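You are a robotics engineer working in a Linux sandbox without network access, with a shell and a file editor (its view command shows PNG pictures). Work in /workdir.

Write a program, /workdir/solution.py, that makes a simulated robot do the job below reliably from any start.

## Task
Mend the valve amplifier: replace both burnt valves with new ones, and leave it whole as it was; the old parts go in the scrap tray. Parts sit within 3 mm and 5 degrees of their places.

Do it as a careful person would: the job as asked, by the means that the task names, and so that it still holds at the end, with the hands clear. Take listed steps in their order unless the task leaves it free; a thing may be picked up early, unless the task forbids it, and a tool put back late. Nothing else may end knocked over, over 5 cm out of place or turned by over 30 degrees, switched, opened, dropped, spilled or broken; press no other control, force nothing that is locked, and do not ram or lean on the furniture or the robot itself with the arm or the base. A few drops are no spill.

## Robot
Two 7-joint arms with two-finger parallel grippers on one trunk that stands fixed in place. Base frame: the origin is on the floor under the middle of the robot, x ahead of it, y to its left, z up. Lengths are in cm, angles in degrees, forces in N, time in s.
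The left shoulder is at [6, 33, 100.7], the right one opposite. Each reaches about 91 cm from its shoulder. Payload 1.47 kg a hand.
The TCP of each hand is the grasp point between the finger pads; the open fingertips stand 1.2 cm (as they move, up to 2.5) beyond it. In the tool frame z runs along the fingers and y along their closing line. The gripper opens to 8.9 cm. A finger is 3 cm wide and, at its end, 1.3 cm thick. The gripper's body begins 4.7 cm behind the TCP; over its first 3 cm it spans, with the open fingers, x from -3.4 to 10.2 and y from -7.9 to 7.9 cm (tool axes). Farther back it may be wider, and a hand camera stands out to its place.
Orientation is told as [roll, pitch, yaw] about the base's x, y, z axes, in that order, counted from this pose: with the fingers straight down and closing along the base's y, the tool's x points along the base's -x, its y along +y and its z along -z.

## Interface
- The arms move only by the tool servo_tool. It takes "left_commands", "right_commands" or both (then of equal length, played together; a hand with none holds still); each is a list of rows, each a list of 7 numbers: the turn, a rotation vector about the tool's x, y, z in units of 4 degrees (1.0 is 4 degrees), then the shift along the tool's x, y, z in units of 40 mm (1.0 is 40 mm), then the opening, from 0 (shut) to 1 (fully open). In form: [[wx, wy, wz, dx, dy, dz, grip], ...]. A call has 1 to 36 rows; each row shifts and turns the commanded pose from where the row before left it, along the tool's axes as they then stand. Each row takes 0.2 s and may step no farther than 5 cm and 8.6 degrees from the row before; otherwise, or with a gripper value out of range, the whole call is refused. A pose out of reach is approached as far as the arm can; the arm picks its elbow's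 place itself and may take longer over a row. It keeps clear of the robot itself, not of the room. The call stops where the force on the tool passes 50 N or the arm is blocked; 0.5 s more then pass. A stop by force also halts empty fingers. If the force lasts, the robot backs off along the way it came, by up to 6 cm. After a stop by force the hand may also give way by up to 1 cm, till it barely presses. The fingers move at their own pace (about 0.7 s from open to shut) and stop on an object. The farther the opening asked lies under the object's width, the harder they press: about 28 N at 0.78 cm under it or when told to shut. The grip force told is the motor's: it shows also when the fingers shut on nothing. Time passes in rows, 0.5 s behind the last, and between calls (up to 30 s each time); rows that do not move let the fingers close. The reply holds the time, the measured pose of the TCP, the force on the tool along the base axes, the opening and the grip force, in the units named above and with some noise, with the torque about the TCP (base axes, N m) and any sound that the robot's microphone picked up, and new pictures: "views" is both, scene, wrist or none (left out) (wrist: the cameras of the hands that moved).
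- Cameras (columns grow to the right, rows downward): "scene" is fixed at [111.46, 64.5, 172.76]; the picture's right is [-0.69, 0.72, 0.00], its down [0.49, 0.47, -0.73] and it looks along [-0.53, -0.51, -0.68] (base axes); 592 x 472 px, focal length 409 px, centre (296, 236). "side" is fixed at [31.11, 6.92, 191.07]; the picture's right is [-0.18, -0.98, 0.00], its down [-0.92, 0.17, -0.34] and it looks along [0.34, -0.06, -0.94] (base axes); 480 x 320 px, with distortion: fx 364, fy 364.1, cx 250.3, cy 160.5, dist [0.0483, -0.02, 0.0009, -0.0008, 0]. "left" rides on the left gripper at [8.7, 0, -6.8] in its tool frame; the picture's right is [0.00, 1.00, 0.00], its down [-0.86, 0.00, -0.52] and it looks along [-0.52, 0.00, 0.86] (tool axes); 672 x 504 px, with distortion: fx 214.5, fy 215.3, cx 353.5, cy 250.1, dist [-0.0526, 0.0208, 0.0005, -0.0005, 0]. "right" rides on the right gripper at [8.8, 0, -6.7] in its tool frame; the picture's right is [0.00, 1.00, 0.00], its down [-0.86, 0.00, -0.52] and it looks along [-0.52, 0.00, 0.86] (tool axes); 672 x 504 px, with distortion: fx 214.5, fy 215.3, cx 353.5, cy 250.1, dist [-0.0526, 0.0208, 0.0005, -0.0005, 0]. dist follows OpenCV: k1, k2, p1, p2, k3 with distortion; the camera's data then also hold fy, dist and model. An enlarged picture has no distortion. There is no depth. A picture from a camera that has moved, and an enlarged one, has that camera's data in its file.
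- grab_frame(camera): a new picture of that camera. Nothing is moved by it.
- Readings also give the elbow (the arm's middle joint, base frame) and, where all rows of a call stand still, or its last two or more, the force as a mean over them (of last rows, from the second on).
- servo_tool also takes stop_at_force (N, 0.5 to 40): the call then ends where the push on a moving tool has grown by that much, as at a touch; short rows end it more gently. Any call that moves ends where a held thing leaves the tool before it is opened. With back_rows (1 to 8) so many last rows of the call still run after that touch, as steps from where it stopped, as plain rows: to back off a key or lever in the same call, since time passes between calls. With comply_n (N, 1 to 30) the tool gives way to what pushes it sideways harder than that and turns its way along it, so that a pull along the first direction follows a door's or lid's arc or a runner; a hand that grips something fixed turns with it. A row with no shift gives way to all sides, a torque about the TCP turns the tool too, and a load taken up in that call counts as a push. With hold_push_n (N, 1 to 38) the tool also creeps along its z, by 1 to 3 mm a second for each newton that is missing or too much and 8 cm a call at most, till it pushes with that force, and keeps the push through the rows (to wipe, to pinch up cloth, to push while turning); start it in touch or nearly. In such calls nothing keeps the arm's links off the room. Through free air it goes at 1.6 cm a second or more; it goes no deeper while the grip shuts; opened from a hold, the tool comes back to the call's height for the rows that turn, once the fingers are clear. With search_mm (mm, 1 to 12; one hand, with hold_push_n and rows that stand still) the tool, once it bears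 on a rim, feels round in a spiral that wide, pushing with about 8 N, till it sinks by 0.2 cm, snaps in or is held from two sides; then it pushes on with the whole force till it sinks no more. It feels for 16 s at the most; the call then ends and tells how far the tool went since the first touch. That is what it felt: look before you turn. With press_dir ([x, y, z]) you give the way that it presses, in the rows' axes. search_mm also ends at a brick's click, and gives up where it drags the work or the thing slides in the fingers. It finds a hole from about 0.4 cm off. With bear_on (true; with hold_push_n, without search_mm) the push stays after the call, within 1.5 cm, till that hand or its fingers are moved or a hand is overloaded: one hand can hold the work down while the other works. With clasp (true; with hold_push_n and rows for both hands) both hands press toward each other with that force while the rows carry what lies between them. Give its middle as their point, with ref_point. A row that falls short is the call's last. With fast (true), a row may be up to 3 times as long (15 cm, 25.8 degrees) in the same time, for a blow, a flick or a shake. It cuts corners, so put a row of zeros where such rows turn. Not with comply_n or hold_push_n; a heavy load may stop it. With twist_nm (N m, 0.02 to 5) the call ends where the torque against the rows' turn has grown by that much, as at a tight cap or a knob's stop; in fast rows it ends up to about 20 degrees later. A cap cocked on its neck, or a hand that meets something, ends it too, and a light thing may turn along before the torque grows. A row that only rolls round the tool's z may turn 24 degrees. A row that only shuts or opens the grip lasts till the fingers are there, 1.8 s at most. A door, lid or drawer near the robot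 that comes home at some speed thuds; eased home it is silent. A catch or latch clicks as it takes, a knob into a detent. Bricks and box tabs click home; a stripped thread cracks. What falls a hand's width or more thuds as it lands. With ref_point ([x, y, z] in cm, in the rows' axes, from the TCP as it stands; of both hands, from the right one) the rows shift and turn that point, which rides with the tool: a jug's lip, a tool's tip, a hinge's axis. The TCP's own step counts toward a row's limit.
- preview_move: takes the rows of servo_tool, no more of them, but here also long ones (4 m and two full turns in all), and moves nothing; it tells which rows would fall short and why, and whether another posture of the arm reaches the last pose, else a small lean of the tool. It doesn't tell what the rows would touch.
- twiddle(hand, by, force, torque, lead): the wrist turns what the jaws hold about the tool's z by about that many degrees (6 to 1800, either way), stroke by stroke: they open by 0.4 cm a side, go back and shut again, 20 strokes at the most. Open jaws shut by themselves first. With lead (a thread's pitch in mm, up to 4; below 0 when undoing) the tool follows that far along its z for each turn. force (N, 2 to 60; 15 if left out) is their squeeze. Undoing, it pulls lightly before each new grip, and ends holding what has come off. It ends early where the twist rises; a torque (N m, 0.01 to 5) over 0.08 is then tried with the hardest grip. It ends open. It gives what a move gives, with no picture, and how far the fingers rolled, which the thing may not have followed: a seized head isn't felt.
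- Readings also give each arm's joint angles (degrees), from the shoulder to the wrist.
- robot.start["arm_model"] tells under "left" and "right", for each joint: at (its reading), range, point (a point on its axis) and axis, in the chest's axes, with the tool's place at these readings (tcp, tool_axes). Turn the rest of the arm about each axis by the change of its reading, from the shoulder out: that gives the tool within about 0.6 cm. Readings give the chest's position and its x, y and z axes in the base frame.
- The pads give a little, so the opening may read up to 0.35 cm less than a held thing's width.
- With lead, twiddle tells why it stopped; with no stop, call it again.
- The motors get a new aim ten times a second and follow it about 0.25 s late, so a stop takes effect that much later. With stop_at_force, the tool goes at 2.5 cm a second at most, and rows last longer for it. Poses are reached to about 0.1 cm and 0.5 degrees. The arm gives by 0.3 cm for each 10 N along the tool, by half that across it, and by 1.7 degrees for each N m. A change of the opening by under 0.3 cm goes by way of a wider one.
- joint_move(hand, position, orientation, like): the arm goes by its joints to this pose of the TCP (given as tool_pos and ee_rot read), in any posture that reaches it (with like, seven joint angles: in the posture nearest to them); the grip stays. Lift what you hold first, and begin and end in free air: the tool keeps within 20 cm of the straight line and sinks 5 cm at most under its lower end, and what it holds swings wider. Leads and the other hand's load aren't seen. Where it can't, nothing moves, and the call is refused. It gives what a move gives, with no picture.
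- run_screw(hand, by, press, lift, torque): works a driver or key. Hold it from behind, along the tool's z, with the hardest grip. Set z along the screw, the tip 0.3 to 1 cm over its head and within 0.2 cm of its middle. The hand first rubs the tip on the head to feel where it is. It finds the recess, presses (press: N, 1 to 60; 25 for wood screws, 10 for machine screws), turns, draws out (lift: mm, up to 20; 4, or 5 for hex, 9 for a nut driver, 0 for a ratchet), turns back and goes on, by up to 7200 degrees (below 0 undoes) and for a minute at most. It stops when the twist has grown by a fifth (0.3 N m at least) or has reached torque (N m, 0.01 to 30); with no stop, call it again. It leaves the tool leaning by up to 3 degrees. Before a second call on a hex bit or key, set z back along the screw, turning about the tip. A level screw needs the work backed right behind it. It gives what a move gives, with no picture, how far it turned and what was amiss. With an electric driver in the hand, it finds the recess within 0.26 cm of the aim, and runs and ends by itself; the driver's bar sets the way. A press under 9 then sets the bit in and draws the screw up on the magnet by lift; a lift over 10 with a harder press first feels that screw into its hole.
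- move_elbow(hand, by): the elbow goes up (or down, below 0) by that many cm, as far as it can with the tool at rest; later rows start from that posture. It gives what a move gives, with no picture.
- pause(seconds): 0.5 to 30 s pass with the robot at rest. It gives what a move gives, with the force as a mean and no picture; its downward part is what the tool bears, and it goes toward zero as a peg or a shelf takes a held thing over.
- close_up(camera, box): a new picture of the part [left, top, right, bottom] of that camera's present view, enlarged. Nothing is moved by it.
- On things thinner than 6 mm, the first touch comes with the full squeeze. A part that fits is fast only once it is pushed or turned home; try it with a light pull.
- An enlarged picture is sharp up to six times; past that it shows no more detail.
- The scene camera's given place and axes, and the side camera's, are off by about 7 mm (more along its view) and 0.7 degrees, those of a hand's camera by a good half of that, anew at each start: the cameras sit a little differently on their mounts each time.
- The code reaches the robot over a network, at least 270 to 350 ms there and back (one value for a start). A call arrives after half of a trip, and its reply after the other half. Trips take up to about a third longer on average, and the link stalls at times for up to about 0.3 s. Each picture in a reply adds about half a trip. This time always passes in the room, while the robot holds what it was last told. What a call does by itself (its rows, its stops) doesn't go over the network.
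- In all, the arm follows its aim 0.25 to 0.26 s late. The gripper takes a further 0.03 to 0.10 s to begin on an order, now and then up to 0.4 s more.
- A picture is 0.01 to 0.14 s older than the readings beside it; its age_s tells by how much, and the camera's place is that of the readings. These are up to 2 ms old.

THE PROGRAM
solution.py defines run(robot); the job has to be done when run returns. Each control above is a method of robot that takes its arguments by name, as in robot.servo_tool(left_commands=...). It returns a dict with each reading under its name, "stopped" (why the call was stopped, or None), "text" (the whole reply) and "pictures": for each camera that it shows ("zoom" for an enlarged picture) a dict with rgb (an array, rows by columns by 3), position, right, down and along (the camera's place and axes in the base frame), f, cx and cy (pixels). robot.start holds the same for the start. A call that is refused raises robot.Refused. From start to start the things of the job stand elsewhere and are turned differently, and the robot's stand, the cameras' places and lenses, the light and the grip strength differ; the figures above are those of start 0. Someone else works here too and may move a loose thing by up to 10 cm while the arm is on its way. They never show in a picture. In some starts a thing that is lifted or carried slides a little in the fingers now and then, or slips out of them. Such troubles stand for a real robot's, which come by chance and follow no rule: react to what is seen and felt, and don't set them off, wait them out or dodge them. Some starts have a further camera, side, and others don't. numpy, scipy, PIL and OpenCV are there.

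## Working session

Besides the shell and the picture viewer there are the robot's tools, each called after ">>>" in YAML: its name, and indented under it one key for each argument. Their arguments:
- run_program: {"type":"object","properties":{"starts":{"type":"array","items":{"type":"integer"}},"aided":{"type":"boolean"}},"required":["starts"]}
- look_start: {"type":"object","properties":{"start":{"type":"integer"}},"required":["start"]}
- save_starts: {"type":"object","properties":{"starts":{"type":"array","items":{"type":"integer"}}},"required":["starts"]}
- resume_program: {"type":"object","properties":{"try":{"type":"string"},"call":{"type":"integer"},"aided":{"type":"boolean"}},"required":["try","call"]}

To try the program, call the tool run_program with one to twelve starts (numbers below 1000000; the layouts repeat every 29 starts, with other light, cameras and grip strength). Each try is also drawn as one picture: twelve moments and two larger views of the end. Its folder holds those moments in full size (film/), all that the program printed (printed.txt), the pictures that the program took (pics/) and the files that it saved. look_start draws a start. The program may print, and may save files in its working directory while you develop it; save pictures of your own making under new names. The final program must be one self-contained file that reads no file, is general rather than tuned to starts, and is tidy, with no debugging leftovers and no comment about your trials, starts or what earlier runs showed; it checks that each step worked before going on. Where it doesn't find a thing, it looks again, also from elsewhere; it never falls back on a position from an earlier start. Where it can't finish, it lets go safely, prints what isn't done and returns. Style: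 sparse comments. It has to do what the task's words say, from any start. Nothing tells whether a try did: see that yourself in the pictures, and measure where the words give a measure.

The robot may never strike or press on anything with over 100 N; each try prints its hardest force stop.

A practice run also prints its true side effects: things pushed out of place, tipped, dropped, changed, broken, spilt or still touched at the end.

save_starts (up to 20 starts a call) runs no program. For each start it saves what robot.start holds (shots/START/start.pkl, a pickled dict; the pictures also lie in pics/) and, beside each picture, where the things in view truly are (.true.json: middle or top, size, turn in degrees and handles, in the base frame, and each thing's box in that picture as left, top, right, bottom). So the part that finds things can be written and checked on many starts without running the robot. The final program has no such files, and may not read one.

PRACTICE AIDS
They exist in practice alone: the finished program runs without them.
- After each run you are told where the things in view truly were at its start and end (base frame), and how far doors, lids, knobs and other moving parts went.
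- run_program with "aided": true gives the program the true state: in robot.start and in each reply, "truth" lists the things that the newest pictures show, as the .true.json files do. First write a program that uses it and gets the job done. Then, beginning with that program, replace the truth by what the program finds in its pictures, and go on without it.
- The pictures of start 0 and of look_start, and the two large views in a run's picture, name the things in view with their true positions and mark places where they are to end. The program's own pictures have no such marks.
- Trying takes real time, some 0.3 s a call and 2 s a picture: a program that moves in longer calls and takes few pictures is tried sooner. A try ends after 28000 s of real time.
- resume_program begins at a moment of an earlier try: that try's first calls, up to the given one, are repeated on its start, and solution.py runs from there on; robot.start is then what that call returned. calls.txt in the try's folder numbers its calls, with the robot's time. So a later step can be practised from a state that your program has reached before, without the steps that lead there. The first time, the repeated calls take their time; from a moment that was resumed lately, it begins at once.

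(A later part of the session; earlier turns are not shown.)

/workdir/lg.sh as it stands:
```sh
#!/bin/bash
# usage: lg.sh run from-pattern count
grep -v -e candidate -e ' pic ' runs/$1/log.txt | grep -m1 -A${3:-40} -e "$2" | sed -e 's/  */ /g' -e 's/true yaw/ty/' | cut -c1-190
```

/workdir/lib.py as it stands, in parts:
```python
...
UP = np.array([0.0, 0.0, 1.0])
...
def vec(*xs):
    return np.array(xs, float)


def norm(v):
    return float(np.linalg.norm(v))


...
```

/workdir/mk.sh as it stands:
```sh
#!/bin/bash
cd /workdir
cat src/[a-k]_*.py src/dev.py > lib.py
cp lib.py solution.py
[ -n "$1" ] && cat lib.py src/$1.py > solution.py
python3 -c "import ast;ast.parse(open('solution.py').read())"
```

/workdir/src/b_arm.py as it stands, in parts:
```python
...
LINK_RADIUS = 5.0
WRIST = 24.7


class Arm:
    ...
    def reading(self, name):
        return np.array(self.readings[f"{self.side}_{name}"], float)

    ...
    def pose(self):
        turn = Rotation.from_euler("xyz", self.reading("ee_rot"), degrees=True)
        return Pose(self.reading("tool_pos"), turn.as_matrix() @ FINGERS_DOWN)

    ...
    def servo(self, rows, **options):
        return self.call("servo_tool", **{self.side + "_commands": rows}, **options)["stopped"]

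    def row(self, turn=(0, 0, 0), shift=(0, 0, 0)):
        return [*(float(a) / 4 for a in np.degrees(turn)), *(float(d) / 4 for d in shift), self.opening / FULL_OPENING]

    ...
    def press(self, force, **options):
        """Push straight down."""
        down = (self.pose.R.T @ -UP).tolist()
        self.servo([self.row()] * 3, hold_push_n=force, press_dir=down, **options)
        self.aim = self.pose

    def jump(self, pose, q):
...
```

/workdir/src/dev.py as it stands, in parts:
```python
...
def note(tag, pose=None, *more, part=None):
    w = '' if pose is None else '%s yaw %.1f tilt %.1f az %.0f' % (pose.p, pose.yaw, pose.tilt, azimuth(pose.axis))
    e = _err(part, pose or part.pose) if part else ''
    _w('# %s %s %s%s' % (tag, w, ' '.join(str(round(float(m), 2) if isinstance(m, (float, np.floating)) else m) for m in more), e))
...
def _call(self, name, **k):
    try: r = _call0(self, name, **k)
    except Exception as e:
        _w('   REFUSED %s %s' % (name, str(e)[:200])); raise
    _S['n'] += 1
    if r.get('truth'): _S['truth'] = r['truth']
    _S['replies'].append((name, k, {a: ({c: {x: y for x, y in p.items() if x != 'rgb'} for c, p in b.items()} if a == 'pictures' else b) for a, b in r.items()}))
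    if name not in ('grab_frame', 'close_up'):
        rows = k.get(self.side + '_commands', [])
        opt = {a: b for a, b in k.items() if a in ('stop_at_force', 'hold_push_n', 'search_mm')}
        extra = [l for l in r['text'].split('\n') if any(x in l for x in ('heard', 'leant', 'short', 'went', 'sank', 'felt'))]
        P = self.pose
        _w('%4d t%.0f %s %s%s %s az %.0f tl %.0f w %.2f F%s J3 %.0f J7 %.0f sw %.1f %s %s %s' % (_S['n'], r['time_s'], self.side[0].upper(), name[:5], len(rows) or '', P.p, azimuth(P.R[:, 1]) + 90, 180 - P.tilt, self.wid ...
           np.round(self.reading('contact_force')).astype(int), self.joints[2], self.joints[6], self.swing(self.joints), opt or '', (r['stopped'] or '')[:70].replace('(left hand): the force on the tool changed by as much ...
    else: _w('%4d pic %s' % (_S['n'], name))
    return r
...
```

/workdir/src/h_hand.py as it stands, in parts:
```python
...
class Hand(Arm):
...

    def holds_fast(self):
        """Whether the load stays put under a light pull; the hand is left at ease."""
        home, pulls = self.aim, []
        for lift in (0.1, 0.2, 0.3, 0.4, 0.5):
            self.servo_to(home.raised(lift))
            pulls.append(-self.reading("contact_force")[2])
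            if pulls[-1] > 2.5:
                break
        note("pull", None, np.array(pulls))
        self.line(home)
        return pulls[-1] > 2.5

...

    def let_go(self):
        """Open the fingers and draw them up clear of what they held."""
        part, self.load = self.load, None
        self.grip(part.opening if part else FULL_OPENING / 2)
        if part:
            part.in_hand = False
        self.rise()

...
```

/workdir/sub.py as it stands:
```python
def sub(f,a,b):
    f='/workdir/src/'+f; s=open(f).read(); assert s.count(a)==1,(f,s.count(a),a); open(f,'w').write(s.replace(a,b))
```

```bash
cd /workdir && tail -1 runs/016_start3/log.txt; grep -c ' pic ' runs/016_start3/log.txt; python3 - <<'E'
from sub import sub
sub('b_arm.py','''        self.servo([self.row()] * 3, hold_push_n=force, press_dir=down, **options)
        self.aim = self.pose
''','''        stopped = self.servo([self.row()] * 3, hold_push_n=force, press_dir=down, **options)
        self.ease()
        return stopped

    def nudge(self, shift):
        """Shift the aim a little; gives the force on the tool then."""
        self.servo([self.row(shift=self.pose.R.T @ shift)] + [self.row()] * 3)
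        return self.reading("contact_force")

    def ease(self):
        """Give way till the tool no longer presses."""
        force, R = self.reading("contact_force"), self.pose.R
        for _ in range(6):
            if norm(force) > 1.5:
                force = self.nudge(R @ np.clip(R.T @ force / STIFFNESS, -1, 1))
        self.aim = self.pose
''')
sub('b_arm.py','WRIST = 24.7\n','WRIST = 24.7\nSTIFFNESS = vec(25, 25, 14)\n')
s=open('src/h_hand.py').read()
a=s.index('    def holds_fast'); b=s.index('    def let_go')
s=s[:a]+'''    def holds_fast(self):
        """Whether the load stays put under a light pull."""
        height, pull, lift = self.pose.p[2], 0.0, 0.0
        while pull < 2.5 and lift < 0.9:
            pull, lift = -self.nudge(0.15 * UP)[2], lift + 0.15
        note("pull", None, pull, lift, self.pose.p[2] - height)
        self.nudge(-lift * UP)
        return pull >= 2.5

'''+s[b:]
open('src/h_hand.py','w').write(s)
sub('dev.py',"(r['stopped'] or '')[:70].replace('(left hand): the force on the tool changed by as much','FORCE').replace('(right hand): the force on the tool changed by as muc','FORCE')","('TOUCH' if 'changed by as much' in (r['stopped'] or '') else (r['stopped'] or '')[:110])")
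E
./mk.sh
```

```text
cpu 70 s
57
```

>>> run_program:
  starts: [3,0,1]
  aided: true

```text
start 3: the program ran to its end; ended at 366 s after 205 calls; force stops 0; side effects: none; picture: runs/017_start3/film.png
truly, at the start (base frame, cm): valve cage middle [41.6, -7.0, 86.2], turned -90.0 degrees; small valve middle [41.6, 1.1, 83.0], turned -90.0 degrees; small valve middle [41.6, -3.6, 83.0], turned -90.0 degrees; power valve middle [48.0, 15.7, 79.5], turned 28.0 degrees; power valve middle [44.8, 25.9, 79.5], turned 161.0 degrees; burnt valve middle [41.6, -9.0, 83.9], turned -90.0 degrees; burnt valve middle [41.6, -14.5, 83.9], turned -90.0 degrees; scrap tray top [43.0, -31.5, 75.4], turned -90.0 degrees; valve holder middle [39.0, 18.0, 76.3], turned -90.0 degrees; valve amplifier treble knob middle [36.5, -13.2, 77.6], turned to 150.0 degrees (shut 0.0, open 300.0); valve amplifier middle [44.8, -7.0, 80.8], turned -90.0 degrees; valve amplifier bass knob middle [36.5, -9.1, 77.6], turned to 150.0 degrees (shut 0.0, open 300.0); scrap tray middle [43.0, -31.5, 76.5], turned -90.0 degrees; valve amplifier gain knob middle [36.5, -4.9, 77.6], turned to 150.0 degrees (shut 0.0, open 300.0); straight instrument plug middle [59.0, 23.3, 75.6], turned 0.0 degrees; instrument cord middle [67.5, -7.6, 75.3]
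truly, at the end (base frame, cm): valve cage middle [41.6, -7.1, 86.2], turned -90.0 degrees; small valve middle [41.6, 1.1, 83.0], turned -90.0 degrees; small valve middle [41.6, -3.6, 83.0], turned -90.0 degrees; power valve middle [41.6, -14.5, 83.9], turned 13.0 degrees; power valve middle [41.6, -9.0, 83.9], turned 116.0 degrees; burnt valve middle [43.2, -28.8, 79.9], turned -90.0 degrees; burnt valve middle [43.3, -34.2, 79.9], turned -105.0 degrees; scrap tray top [43.0, -31.5, 75.4], turned -90.0 degrees; scrap tray middle [43.0, -31.5, 76.5], turned -90.0 degrees
truly, parts that move: valve amplifier treble knob turns from 0 (shut) to 300 (open) degrees: 150 at the start, 150 to 150 on the way, 150 at the end; valve amplifier bass knob turns from 0 (shut) to 300 (open) degrees: 150 at the start, 150 to 150 on the way, 150 at the end; valve amplifier gain knob turns from 0 (shut) to 300 (open) degrees: 150 at the start, 150 to 150 on the way, 150 at the end; amplifier treble knob turns from 0 (shut) to 300 (open) degrees: 150 at the start, 150 to 150 on the way, 150 at the end; channel four fader slides from 0 (shut) to 56 (open) mm: -0 at the start, -0 to -0 on the way, -0 at the end; channel three fader slides from 0 (shut) to 56 (open) mm: 28 at the start, 28 to 28 on the way, 28 at the end; channel two fader slides from 0 (shut) to 56 (open) mm: -0 at the start, -0 to -0 on the way, -0 at the end; channel one fader slides from 0 (shut) to 56 (open) mm: 4 at the start, 4 to 4 on the way, 4 at the end
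The amplifier is mended.

start 0: the program ran to its end; ended at 382 s after 211 calls; force stops 0; side effects: none; picture: runs/017_start0/film.png
truly, at the start (base frame, cm): valve cage middle [56.6, -2.0, 86.2], turned -90.0 degrees; small valve middle [56.6, 6.1, 83.0], turned -90.0 degrees; small valve middle [56.6, 1.4, 83.0], turned -90.0 degrees; power valve middle [62.2, 29.2, 79.5], turned 70.0 degrees; power valve middle [65.0, 18.0, 76.6], turned 95.0 degrees; burnt valve middle [56.6, -4.0, 83.9], turned -90.0 degrees; burnt valve middle [56.6, -9.5, 83.9], turned -90.0 degrees; scrap tray top [58.0, -26.5, 75.4], turned -90.0 degrees; valve amplifier treble knob middle [51.5, -8.2, 77.6], turned to 150.0 degrees (shut 0.0, open 300.0); valve amplifier bass knob middle [51.5, -4.1, 77.6], turned to 150.0 degrees (shut 0.0, open 300.0); valve amplifier gain knob middle [51.5, 0.1, 77.6], turned to 150.0 degrees (shut 0.0, open 300.0); valve amplifier middle [59.8, -2.0, 80.8], turned -90.0 degrees; scrap tray middle [58.0, -26.5, 76.5], turned -90.0 degrees
truly, at the end (base frame, cm): valve cage middle [56.6, -2.1, 86.2], turned -90.0 degrees; small valve middle [56.6, 6.1, 83.0], turned -90.0 degrees; small valve middle [56.6, 1.4, 83.0], turned -90.0 degrees; power valve middle [56.6, -4.0, 83.9], turned 9.0 degrees; power valve middle [56.6, -9.5, 83.9], turned -3.0 degrees; burnt valve middle [58.4, -23.7, 79.9], turned -90.0 degrees; burnt valve middle [58.3, -29.2, 79.9], turned -136.0 degrees; scrap tray top [58.0, -26.5, 75.4], turned -90.0 degrees
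truly, parts that move: valve amplifier treble knob turns from 0 (shut) to 300 (open) degrees: 150 at the start, 150 to 150 on the way, 150 at the end; valve amplifier bass knob turns from 0 (shut) to 300 (open) degrees: 150 at the start, 150 to 150 on the way, 150 at the end; valve amplifier gain knob turns from 0 (shut) to 300 (open) degrees: 150 at the start, 150 to 150 on the way, 150 at the end; channel four fader slides from 0 (shut) to 56 (open) mm: -0 at the start, -0 to -0 on the way, -0 at the end; main fader slides from 0 (shut) to 56 (open) mm: 40 at the start, 40 to 40 on the way, 40 at the end; channel three fader slides from 0 (shut) to 56 (open) mm: 28 at the start, 28 to 28 on the way, 28 at the end; channel two fader slides from 0 (shut) to 56 (open) mm: -0 at the start, -0 to -0 on the way, -0 at the end; channel one fader slides from 0 (shut) to 56 (open) mm: 4 at the start, 4 to 4 on the way, 4 at the end
The amplifier is mended.

start 1: the program ran to its end; ended at 5673 s after 3744 calls; force stops 0; side effects: none; picture: runs/017_start1/film.png
truly, at the start (base frame, cm): valve cage middle [56.6, -12.0, 86.2], turned -90.0 degrees; small valve middle [56.6, -3.9, 83.0], turned -90.0 degrees; small valve middle [56.6, -8.6, 83.0], turned -90.0 degrees; power valve middle [47.1, 15.3, 79.5], turned -102.0 degrees; power valve middle [60.2, 11.0, 79.5], turned 161.0 degrees; burnt valve middle [56.6, -14.0, 83.9], turned -90.0 degrees; burnt valve middle [56.6, -19.5, 83.9], turned -90.0 degrees; scrap tray top [58.0, -36.5, 75.4], turned -90.0 degrees; valve amplifier treble knob middle [51.5, -18.2, 77.6], turned to 150.0 degrees (shut 0.0, open 300.0); valve amplifier bass knob middle [51.5, -14.1, 77.6], turned to 150.0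 degrees (shut 0.0, open 300.0); valve amplifier gain knob middle [51.5, -9.9, 77.6], turned to 150.0 degrees (shut 0.0, open 300.0); valve amplifier middle [59.8, -12.0, 80.8], turned -90.0 degrees; scrap tray middle [58.0, -36.5, 76.5], turned -90.0 degrees; valve holder middle [54.0, 13.0, 76.3], turned -90.0 degrees
truly, at the end (base frame, cm): valve cage middle [65.1, 38.0, 80.7], turned -90.0 degrees; small valve middle [56.6, -3.9, 83.0], turned -90.0 degrees; small valve middle [56.6, -8.6, 83.0], turned -90.0 degrees; power valve middle [47.1, 15.3, 79.5], turned -102.0 degrees; power valve middle [48.3, 26.9, 76.6], turned 115.0 degrees; burnt valve middle [57.9, -33.9, 79.9], turned -78.0 degrees; burnt valve middle [58.2, -39.1, 79.9], turned -150.0 degrees; scrap tray top [58.0, -36.5, 75.4], turned -90.0 degrees
truly, parts that move: valve amplifier treble knob turns from 0 (shut) to 300 (open) degrees: 150 at the start, 150 to 150 on the way, 150 at the end; valve amplifier bass knob turns from 0 (shut) to 300 (open) degrees: 150 at the start, 150 to 150 on the way, 150 at the end; valve amplifier gain knob turns from 0 (shut) to 300 (open) degrees: 150 at the start, 150 to 150 on the way, 150 at the end; channel four fader slides from 0 (shut) to 56 (open) mm: -0 at the start, -0 to -0 on the way, -0 at the end; main fader slides from 0 (shut) to 56 (open) mm: 40 at the start, 40 to 40 on the way, 40 at the end; channel three fader slides from 0 (shut) to 56 (open) mm: 28 at the start, 28 to 28 on the way, 28 at the end; channel two fader slides from 0 (shut) to 56 (open) mm: -0 at the start, -0 to -0 on the way, -0 at the end; channel one fader slides from 0 (shut) to 56 (open) mm: 4 at the start, 4 to 4 on the way, 4 at the end
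fitting new valve 1: the new valve is not where it was put
fitting new valve 1: the new valve can't be grasped where it is
fitting new valve 1: the new valve can't be grasped where it is
fitting new valve 1: the new valve can't be grasped where it is
fitting new valve 1: the new valve can't be grasped where it is
fitting new valve 1: the new valve can't be grasped where it is
fitting new valve 1: the new valve can't be grasped where it is
fitting new valve 1: the new valve can't be grasped where it is
Not done: fitting new valve 1; fitting new valve 2; putting the cage back
```

```bash
cd /workdir; ./lg.sh 017_start1 'fitting new valve 1' 30; tail -22 runs/017_start1/log.txt | cut -c1-150; du -sh runs/017_start1; df -h . | tail -1
```

```text
# == fitting new valve 1 
 117 t224 R servo2 [ 58.95 -35.9 96.63] az 41 tl 10 w 4.86 F[-1 0 1] J3 -1 J7 -52 sw 12.3 
 118 t227 R joint [ 34.97 -33.08 118.75] az -0 tl 0 w 4.86 F[-1 0 1] J3 0 J7 -0 sw 11.5 
 119 t231 L joint [60.16 11.03 96.42] az -15 tl 0 w 4.55 F[0 0 0] J3 2 J7 8 sw 4.0 
 120 t233 L servo3 [60.32 11.01 87.95] az -15 tl 0 w 4.77 F[-1 0 0] J3 2 J7 7 sw 3.8 
# locate new valve [60.18 11. 79.64] yaw 0.0 tilt 0.0 az 0 0.72 ERR [-0.02 -0. 0.14] ty 161.0 tilt 0
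 122 t235 L servo1 [60.32 11.01 87.95] az -15 tl 0 w 4.77 F[-1 0 0] J3 2 J7 7 sw 3.8 
 123 t238 L servo12 [60.16 10.98 82.29] az -15 tl 0 w 4.77 F[ 0 0 -1] J3 2 J7 8 sw 3.7 {'stop_at_force': 5} 
# locate new valve [60.2 10.99 79.64] yaw 0.0 tilt 0.0 az 0 0.73 ERR [-0. -0.01 0.14] ty 161.0 tilt 0
 125 t241 L servo1 [60.16 10.97 82.32] az -15 tl 0 w 4.77 F[0 0 0] J3 2 J7 8 sw 3.7 
 126 t242 L servo1 [60.16 10.97 82.32] az -15 tl 0 w 2.86 F[ 0 -1 -1] J3 2 J7 8 sw 3.7 
 127 t244 L servo5 [60.33 10.94 85.34] az -15 tl 0 w 2.86 F[-1 0 0] J3 2 J7 8 sw 3.8 
# in hand new valve [60.36 10.93 82.66] yaw 164.8 tilt 0.0 az -9 [0.74 0.75] [-0. 0. 0.] ERR [-0.04 0.03 0.16] ty 161.0 tilt 0
 129 t249 L servo13 [53.04 29.99 84.39] az -15 tl 0 w 2.86 F[-1 0 -1] J3 -4 J7 -12 sw 4.8 
 130 t250 L servo1 [53.07 30.03 84.27] az -15 tl 0 w 2.86 F[ 0 0 -2] J3 -4 J7 -12 sw 4.8 
# in hand new valve [53.1 30.02 81.59] yaw 164.8 tilt 0.0 az 56 [0.74 0.75] [0. 0. 0.] ERR [0. 0.02 0.19] ty 161.0 tilt 0
 132 t252 L servo1 [52.98 30. 83.53] az -15 tl 0 w 2.86 F[ 1 -1 -1] J3 -3 J7 -12 sw 4.8 
 133 t253 L servo1 [53.06 30.1 83.47] az -15 tl 0 w 2.86 F[1 1 0] J3 -4 J7 -12 sw 4.8 
 134 t256 L servo10 [52.99 29.93 82.35] az -15 tl 0 w 2.86 F[ 1 -1 0] J3 -3 J7 -12 sw 4.8 {'stop_at_force': 3.5} TOUCH 
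# lowered True [ 0.02 -0.08 0.05] ERR [0.02 0.02 0.17] ty 161.0 tilt 0
 135 t257 L servo1 [52.99 29.92 82.34] az -15 tl 0 w 4.84 F[ 0 0 -1] J3 -3 J7 -12 sw 4.8 
 136 t259 L servo4 [52.98 29.94 87.76] az -15 tl 0 w 4.84 F[0 0 0] J3 -3 J7 -11 sw 4.9 
# locate new valve [52.96 29.97 79.62] yaw 165.3 tilt 0.0 az 0 0.74 ERR [-0.04 0.07 0.12] ty 161.0 tilt 0
 138 t262 L servo3 [52.95 30.01 87.85] az -0 tl 0 w 4.84 F[0 0 0] J3 -4 J7 3 sw 4.9 
# locate new valve [53. 29.96 79.62] yaw 165.3 tilt 0.0 az 0 0.76 ERR [-0. 0.06 0.12] ty 161.0 tilt 0
 140 t264 L servo1 [53.01 30.07 87.83] az -0 tl 0 w 4.84 F[ 0 0 -1] J3 -4 J7 3 sw 4.9 
 141 t268 L servo12 [52.97 30.02 82.36] az -0 tl 0 w 4.84 F[ 0 -1 0] J3 -4 J7 2 sw 4.8 {'stop_at_force': 5} 
# locate new valve [52.92 29.97 79.62] yaw 165.3 tilt 0.0 az 0 0.77 ERR [-0.08 0.07 0.12] ty 161.0 tilt 0
 143 t270 L servo1 [52.87 29.94 82.34] az -0 tl 0 w 4.84 F[0 0 1] J3 -4 J7 3 sw 4.8 
 144 t271 L servo1 [52.84 30.02 82.36] az -0 tl 0 w 2.87 F[0 0 0] J3 -4 J7 2 sw 4.8 
 145 t273 L servo5 [52.94 30. 85.24] az -0 tl 0 w 2.87 F[-1 1 0] J3 -4 J7 3 sw 4.8 
3740 t5662 L pause [53.64 33.61 96.42] az 86 tl 5 w 8.84 F[0 0 0] J3 5 J7 91 sw 5.0   
3741 pic grab_frame
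# candidate [48.25 26.87 76.67] yaw -0.0 tilt 91.8 az -155 0.41
# !! fitting new valve 1: the new valve can't be grasped where it is  
3742 t5668 L servo1 [53.64 33.61 96.42] az 86 tl 5 w 4.48 F[0 0 0] J3 5 J7 91 sw 5.0   
# == fitting new valve 1  
# !! fitting new valve 1: the new valve can't be grasped where it is  
# == fitting new valve 1  
# !! fitting new valve 1: the new valve can't be grasped where it is  
# == fitting new valve 1  
# !! fitting new valve 1: the new valve can't be grasped where it is  
# == fitting new valve 1  
# !! fitting new valve 1: the new valve can't be grasped where it is  
# == fitting new valve 1  
# !! fitting new valve 1: the new valve can't be grasped where it is  
# == fitting new valve 1  
# !! fitting new valve 1: the new valve can't be grasped where it is  
# == clearing the left hand  
3743 t5670 L servo1 [53.65 33.6  96.53] az 86 tl 5 w 4.48 F[0 0 0] J3 5 J7 91 sw 5.0   
3744 t5673 L joint [ 34.96  32.93 118.7 ] az -0 tl 0 w 4.48 F[0 0 0] J3 -1 J7 0 sw 5.3   
# == clearing the right hand  
cpu 896 s
390M	runs/017_start1
/dev/vda        252G  2.4G   79G   3% /
```

```bash
cd /workdir && grep -B22 -A3 -m1 'not where it was put' runs/017_start1/log.txt | sed -e 's/  */ /g' | cut -c1-170; grep -c 'lowered' runs/017_start1/log.txt; grep 'in hand new' runs/017_start1/log.txt | grep -v '\[-\?0\. *-\?0\. *-\?0\.\] ERR' | sed -e 's/  */ /g' | grep -v '\[ \?-\?0\. -\?0\. -\?0\.\]' | cut -c1-170 | head -8; grep 'lowered' runs/017_start1/log.txt | awk 'NR%25==0' | cut -c1-120
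```

```text
3715 pic close_up
# locate new valve [52.96 30.04 79.62] yaw 179.9 tilt 0.0 az 0 0.76 ERR [-0.04 0.04 0.12] true yaw 153.0 tilt 0
3716 t5624 L servo1 [52.94 30. 87.89] az 0 tl 0 w 4.84 F[1 0 0] J3 2 J7 4 sw 5.0 
3717 t5628 L servo12 [52.95 30.06 82.35] az 0 tl 0 w 4.84 F[0 0 0] J3 2 J7 4 sw 4.9 {'stop_at_force': 5} 
3718 pic close_up
# locate new valve [53. 30.04 79.62] yaw 179.9 tilt 0.0 az 0 0.78 ERR [0. 0.04 0.12] true yaw 153.0 tilt 0
3719 t5630 L servo1 [52.96 30.06 82.38] az 0 tl 0 w 4.84 F[ 0 -1 0] J3 2 J7 4 sw 4.9 
3720 t5631 L servo1 [52.96 30.06 82.38] az -0 tl 0 w 4.84 F[ 1 0 -1] J3 2 J7 4 sw 4.9 
3721 t5632 L servo1 [53.02 29.98 82.41] az -0 tl 0 w 2.83 F[-1 0 0] J3 2 J7 4 sw 4.9 
3722 t5634 L servo5 [53.03 29.97 85.35] az -0 tl 0 w 2.83 F[ 0 0 -1] J3 2 J7 4 sw 5.0 
3723 pic close_up
# in hand new valve [53.01 29.97 82.56] yaw 179.9 tilt 0.1 az -90 [0.72 0.74] [0. 0. 0.] ERR [ 0.01 -0.03 0.16] true yaw 153.0 tilt 1
3724 t5637 L servo1 [53.02 29.91 84.46] az -0 tl 0 w 2.83 F[0 0 0] J3 2 J7 4 sw 5.0 
3725 pic close_up
# in hand new valve [53. 29.91 81.67] yaw 179.9 tilt 0.1 az -135 [0.72 0.74] [0. 0. 0.] ERR [0. 0.01 0.17] true yaw 153.0 tilt 1
3726 t5638 L servo1 [53.02 30.04 83.58] az -0 tl 0 w 2.83 F[0 0 0] J3 2 J7 4 sw 5.0 
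3727 t5641 L servo10 [53.02 30.01 82.4 ] az -0 tl 0 w 2.83 F[0 0 1] J3 2 J7 4 sw 4.9 {'stop_at_force': 3.5} TOUCH 
# lowered True [-0. 0.01 -0.01] ERR [-0. 0.01 0.11] true yaw 153.0 tilt 1
3728 t5642 L servo1 [53.02 30. 82.39] az -0 tl 0 w 4.85 F[0 0 0] J3 2 J7 4 sw 4.9 
3729 t5644 L servo4 [52.96 29.99 87.94] az -0 tl 0 w 4.85 F[0 0 0] J3 2 J7 4 sw 5.0 
3730 pic close_up
# locate new valve [51.88 28.66 79.62] yaw 179.9 tilt 0.0 az 0 0.04 ERR [3.58 1.76 3.02] true yaw 115.0 tilt 92
# !! fitting new valve 1: the new valve is not where it was put 
# == fitting new valve 1 
3731 t5646 L servo1 [52.97 29.99 87.91] az -0 tl 0 w 8.84 F[-1 0 0] J3 2 J7 4 sw 5.0 
3732 t5648 L servo3 [52.99 30.07 95.36] az -0 tl 0 w 8.84 F[0 0 0] J3 2 J7 4 sw 5.0 
196
# in hand new valve [52.85 29.96 81.56] yaw -179.8 tilt 0.5 az -9 [0.68 0.76] [ 0.02 -0. -0.07] ERR [0.05 0.06 0.26] true yaw 156.0 tilt 0
# in hand new valve [53.2 30.12 82.67] yaw 179.6 tilt 0.8 az -81 [0.68 0.75 0.76] [-0.15 -0.01 0.05] ERR [-0. 0.02 0.27] true yaw 156.0 tilt 1
# in hand new valve [52.99 29.75 82.62] yaw -180.0 tilt 0.7 az -73 [0.66 0.74] [-0.14 -0. 0.05] ERR [-0.01 -0.05 0.22] true yaw 158.0 tilt 1
# in hand new valve [52.99 29.99 82.79] yaw 179.9 tilt 0.6 az -86 [0.62 0.75] [-0.02 -0. 0.14] ERR [-0.01 -0.01 0.19] true yaw 158.0 tilt 1
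# in hand new valve [53.27 29.93 82.27] yaw -179.9 tilt 1.1 az 18 [0.41 0.69 0.72] [-0.18 -0. -0.3 ] ERR [0.17 0.03 0.37] true yaw 154.0 tilt 0
# in hand new valve [53.18 30.06 82.32] yaw -179.7 tilt 0.7 az 17 [0.43 0.69 0.73] [-0.15 -0. -0.3 ] ERR [ 0.08 -0.04 0.32] true yaw 155.0 tilt 1
# in hand new valve [53.05 30.28 82.27] yaw 179.9 tilt 1.4 az -19 [0.45 0.71] [-0.1 -0.01 -0.3 ] ERR [ 0.05 -0.02 0.27] true yaw 154.0 tilt 1
# in hand new valve [52.99 30.07 82.8 ] yaw 179.9 tilt 0.3 az 26 [0.62 0.75] [-0.04 0. 0.16] ERR [-0.01 -0.03 0.2 ] true yaw 154.0 tilt 0
# lowered  True [0.02 0.03 0.  ] ERR [-0.08  0.03  0.12] true yaw 158.0 tilt 0
# lowered  True [-0.04 -0.03  0.02] ERR [ 0.06 -0.03  0.14] true yaw 155.0 tilt 0
# lowered  True [ 0.05  0.05 -0.01] ERR [-0.05  0.05  0.11] true yaw 152.0 tilt 0
# lowered  True [ 0.04 -0.04 -0.01] ERR [0.04 0.06 0.11] true yaw 154.0 tilt 0
# lowered  True [-0.03 -0.15 -0.01] ERR [-0.03 -0.05  0.11] true yaw 154.0 tilt 0
# lowered  True [ 0.03 -0.12 -0.01] ERR [-0.07 -0.02  0.11] true yaw 154.0 tilt 0
# lowered  True [ 0.04 -0.03  0.06] ERR [ 0.04 -0.03  0.18] true yaw 154.0 tilt 0
```

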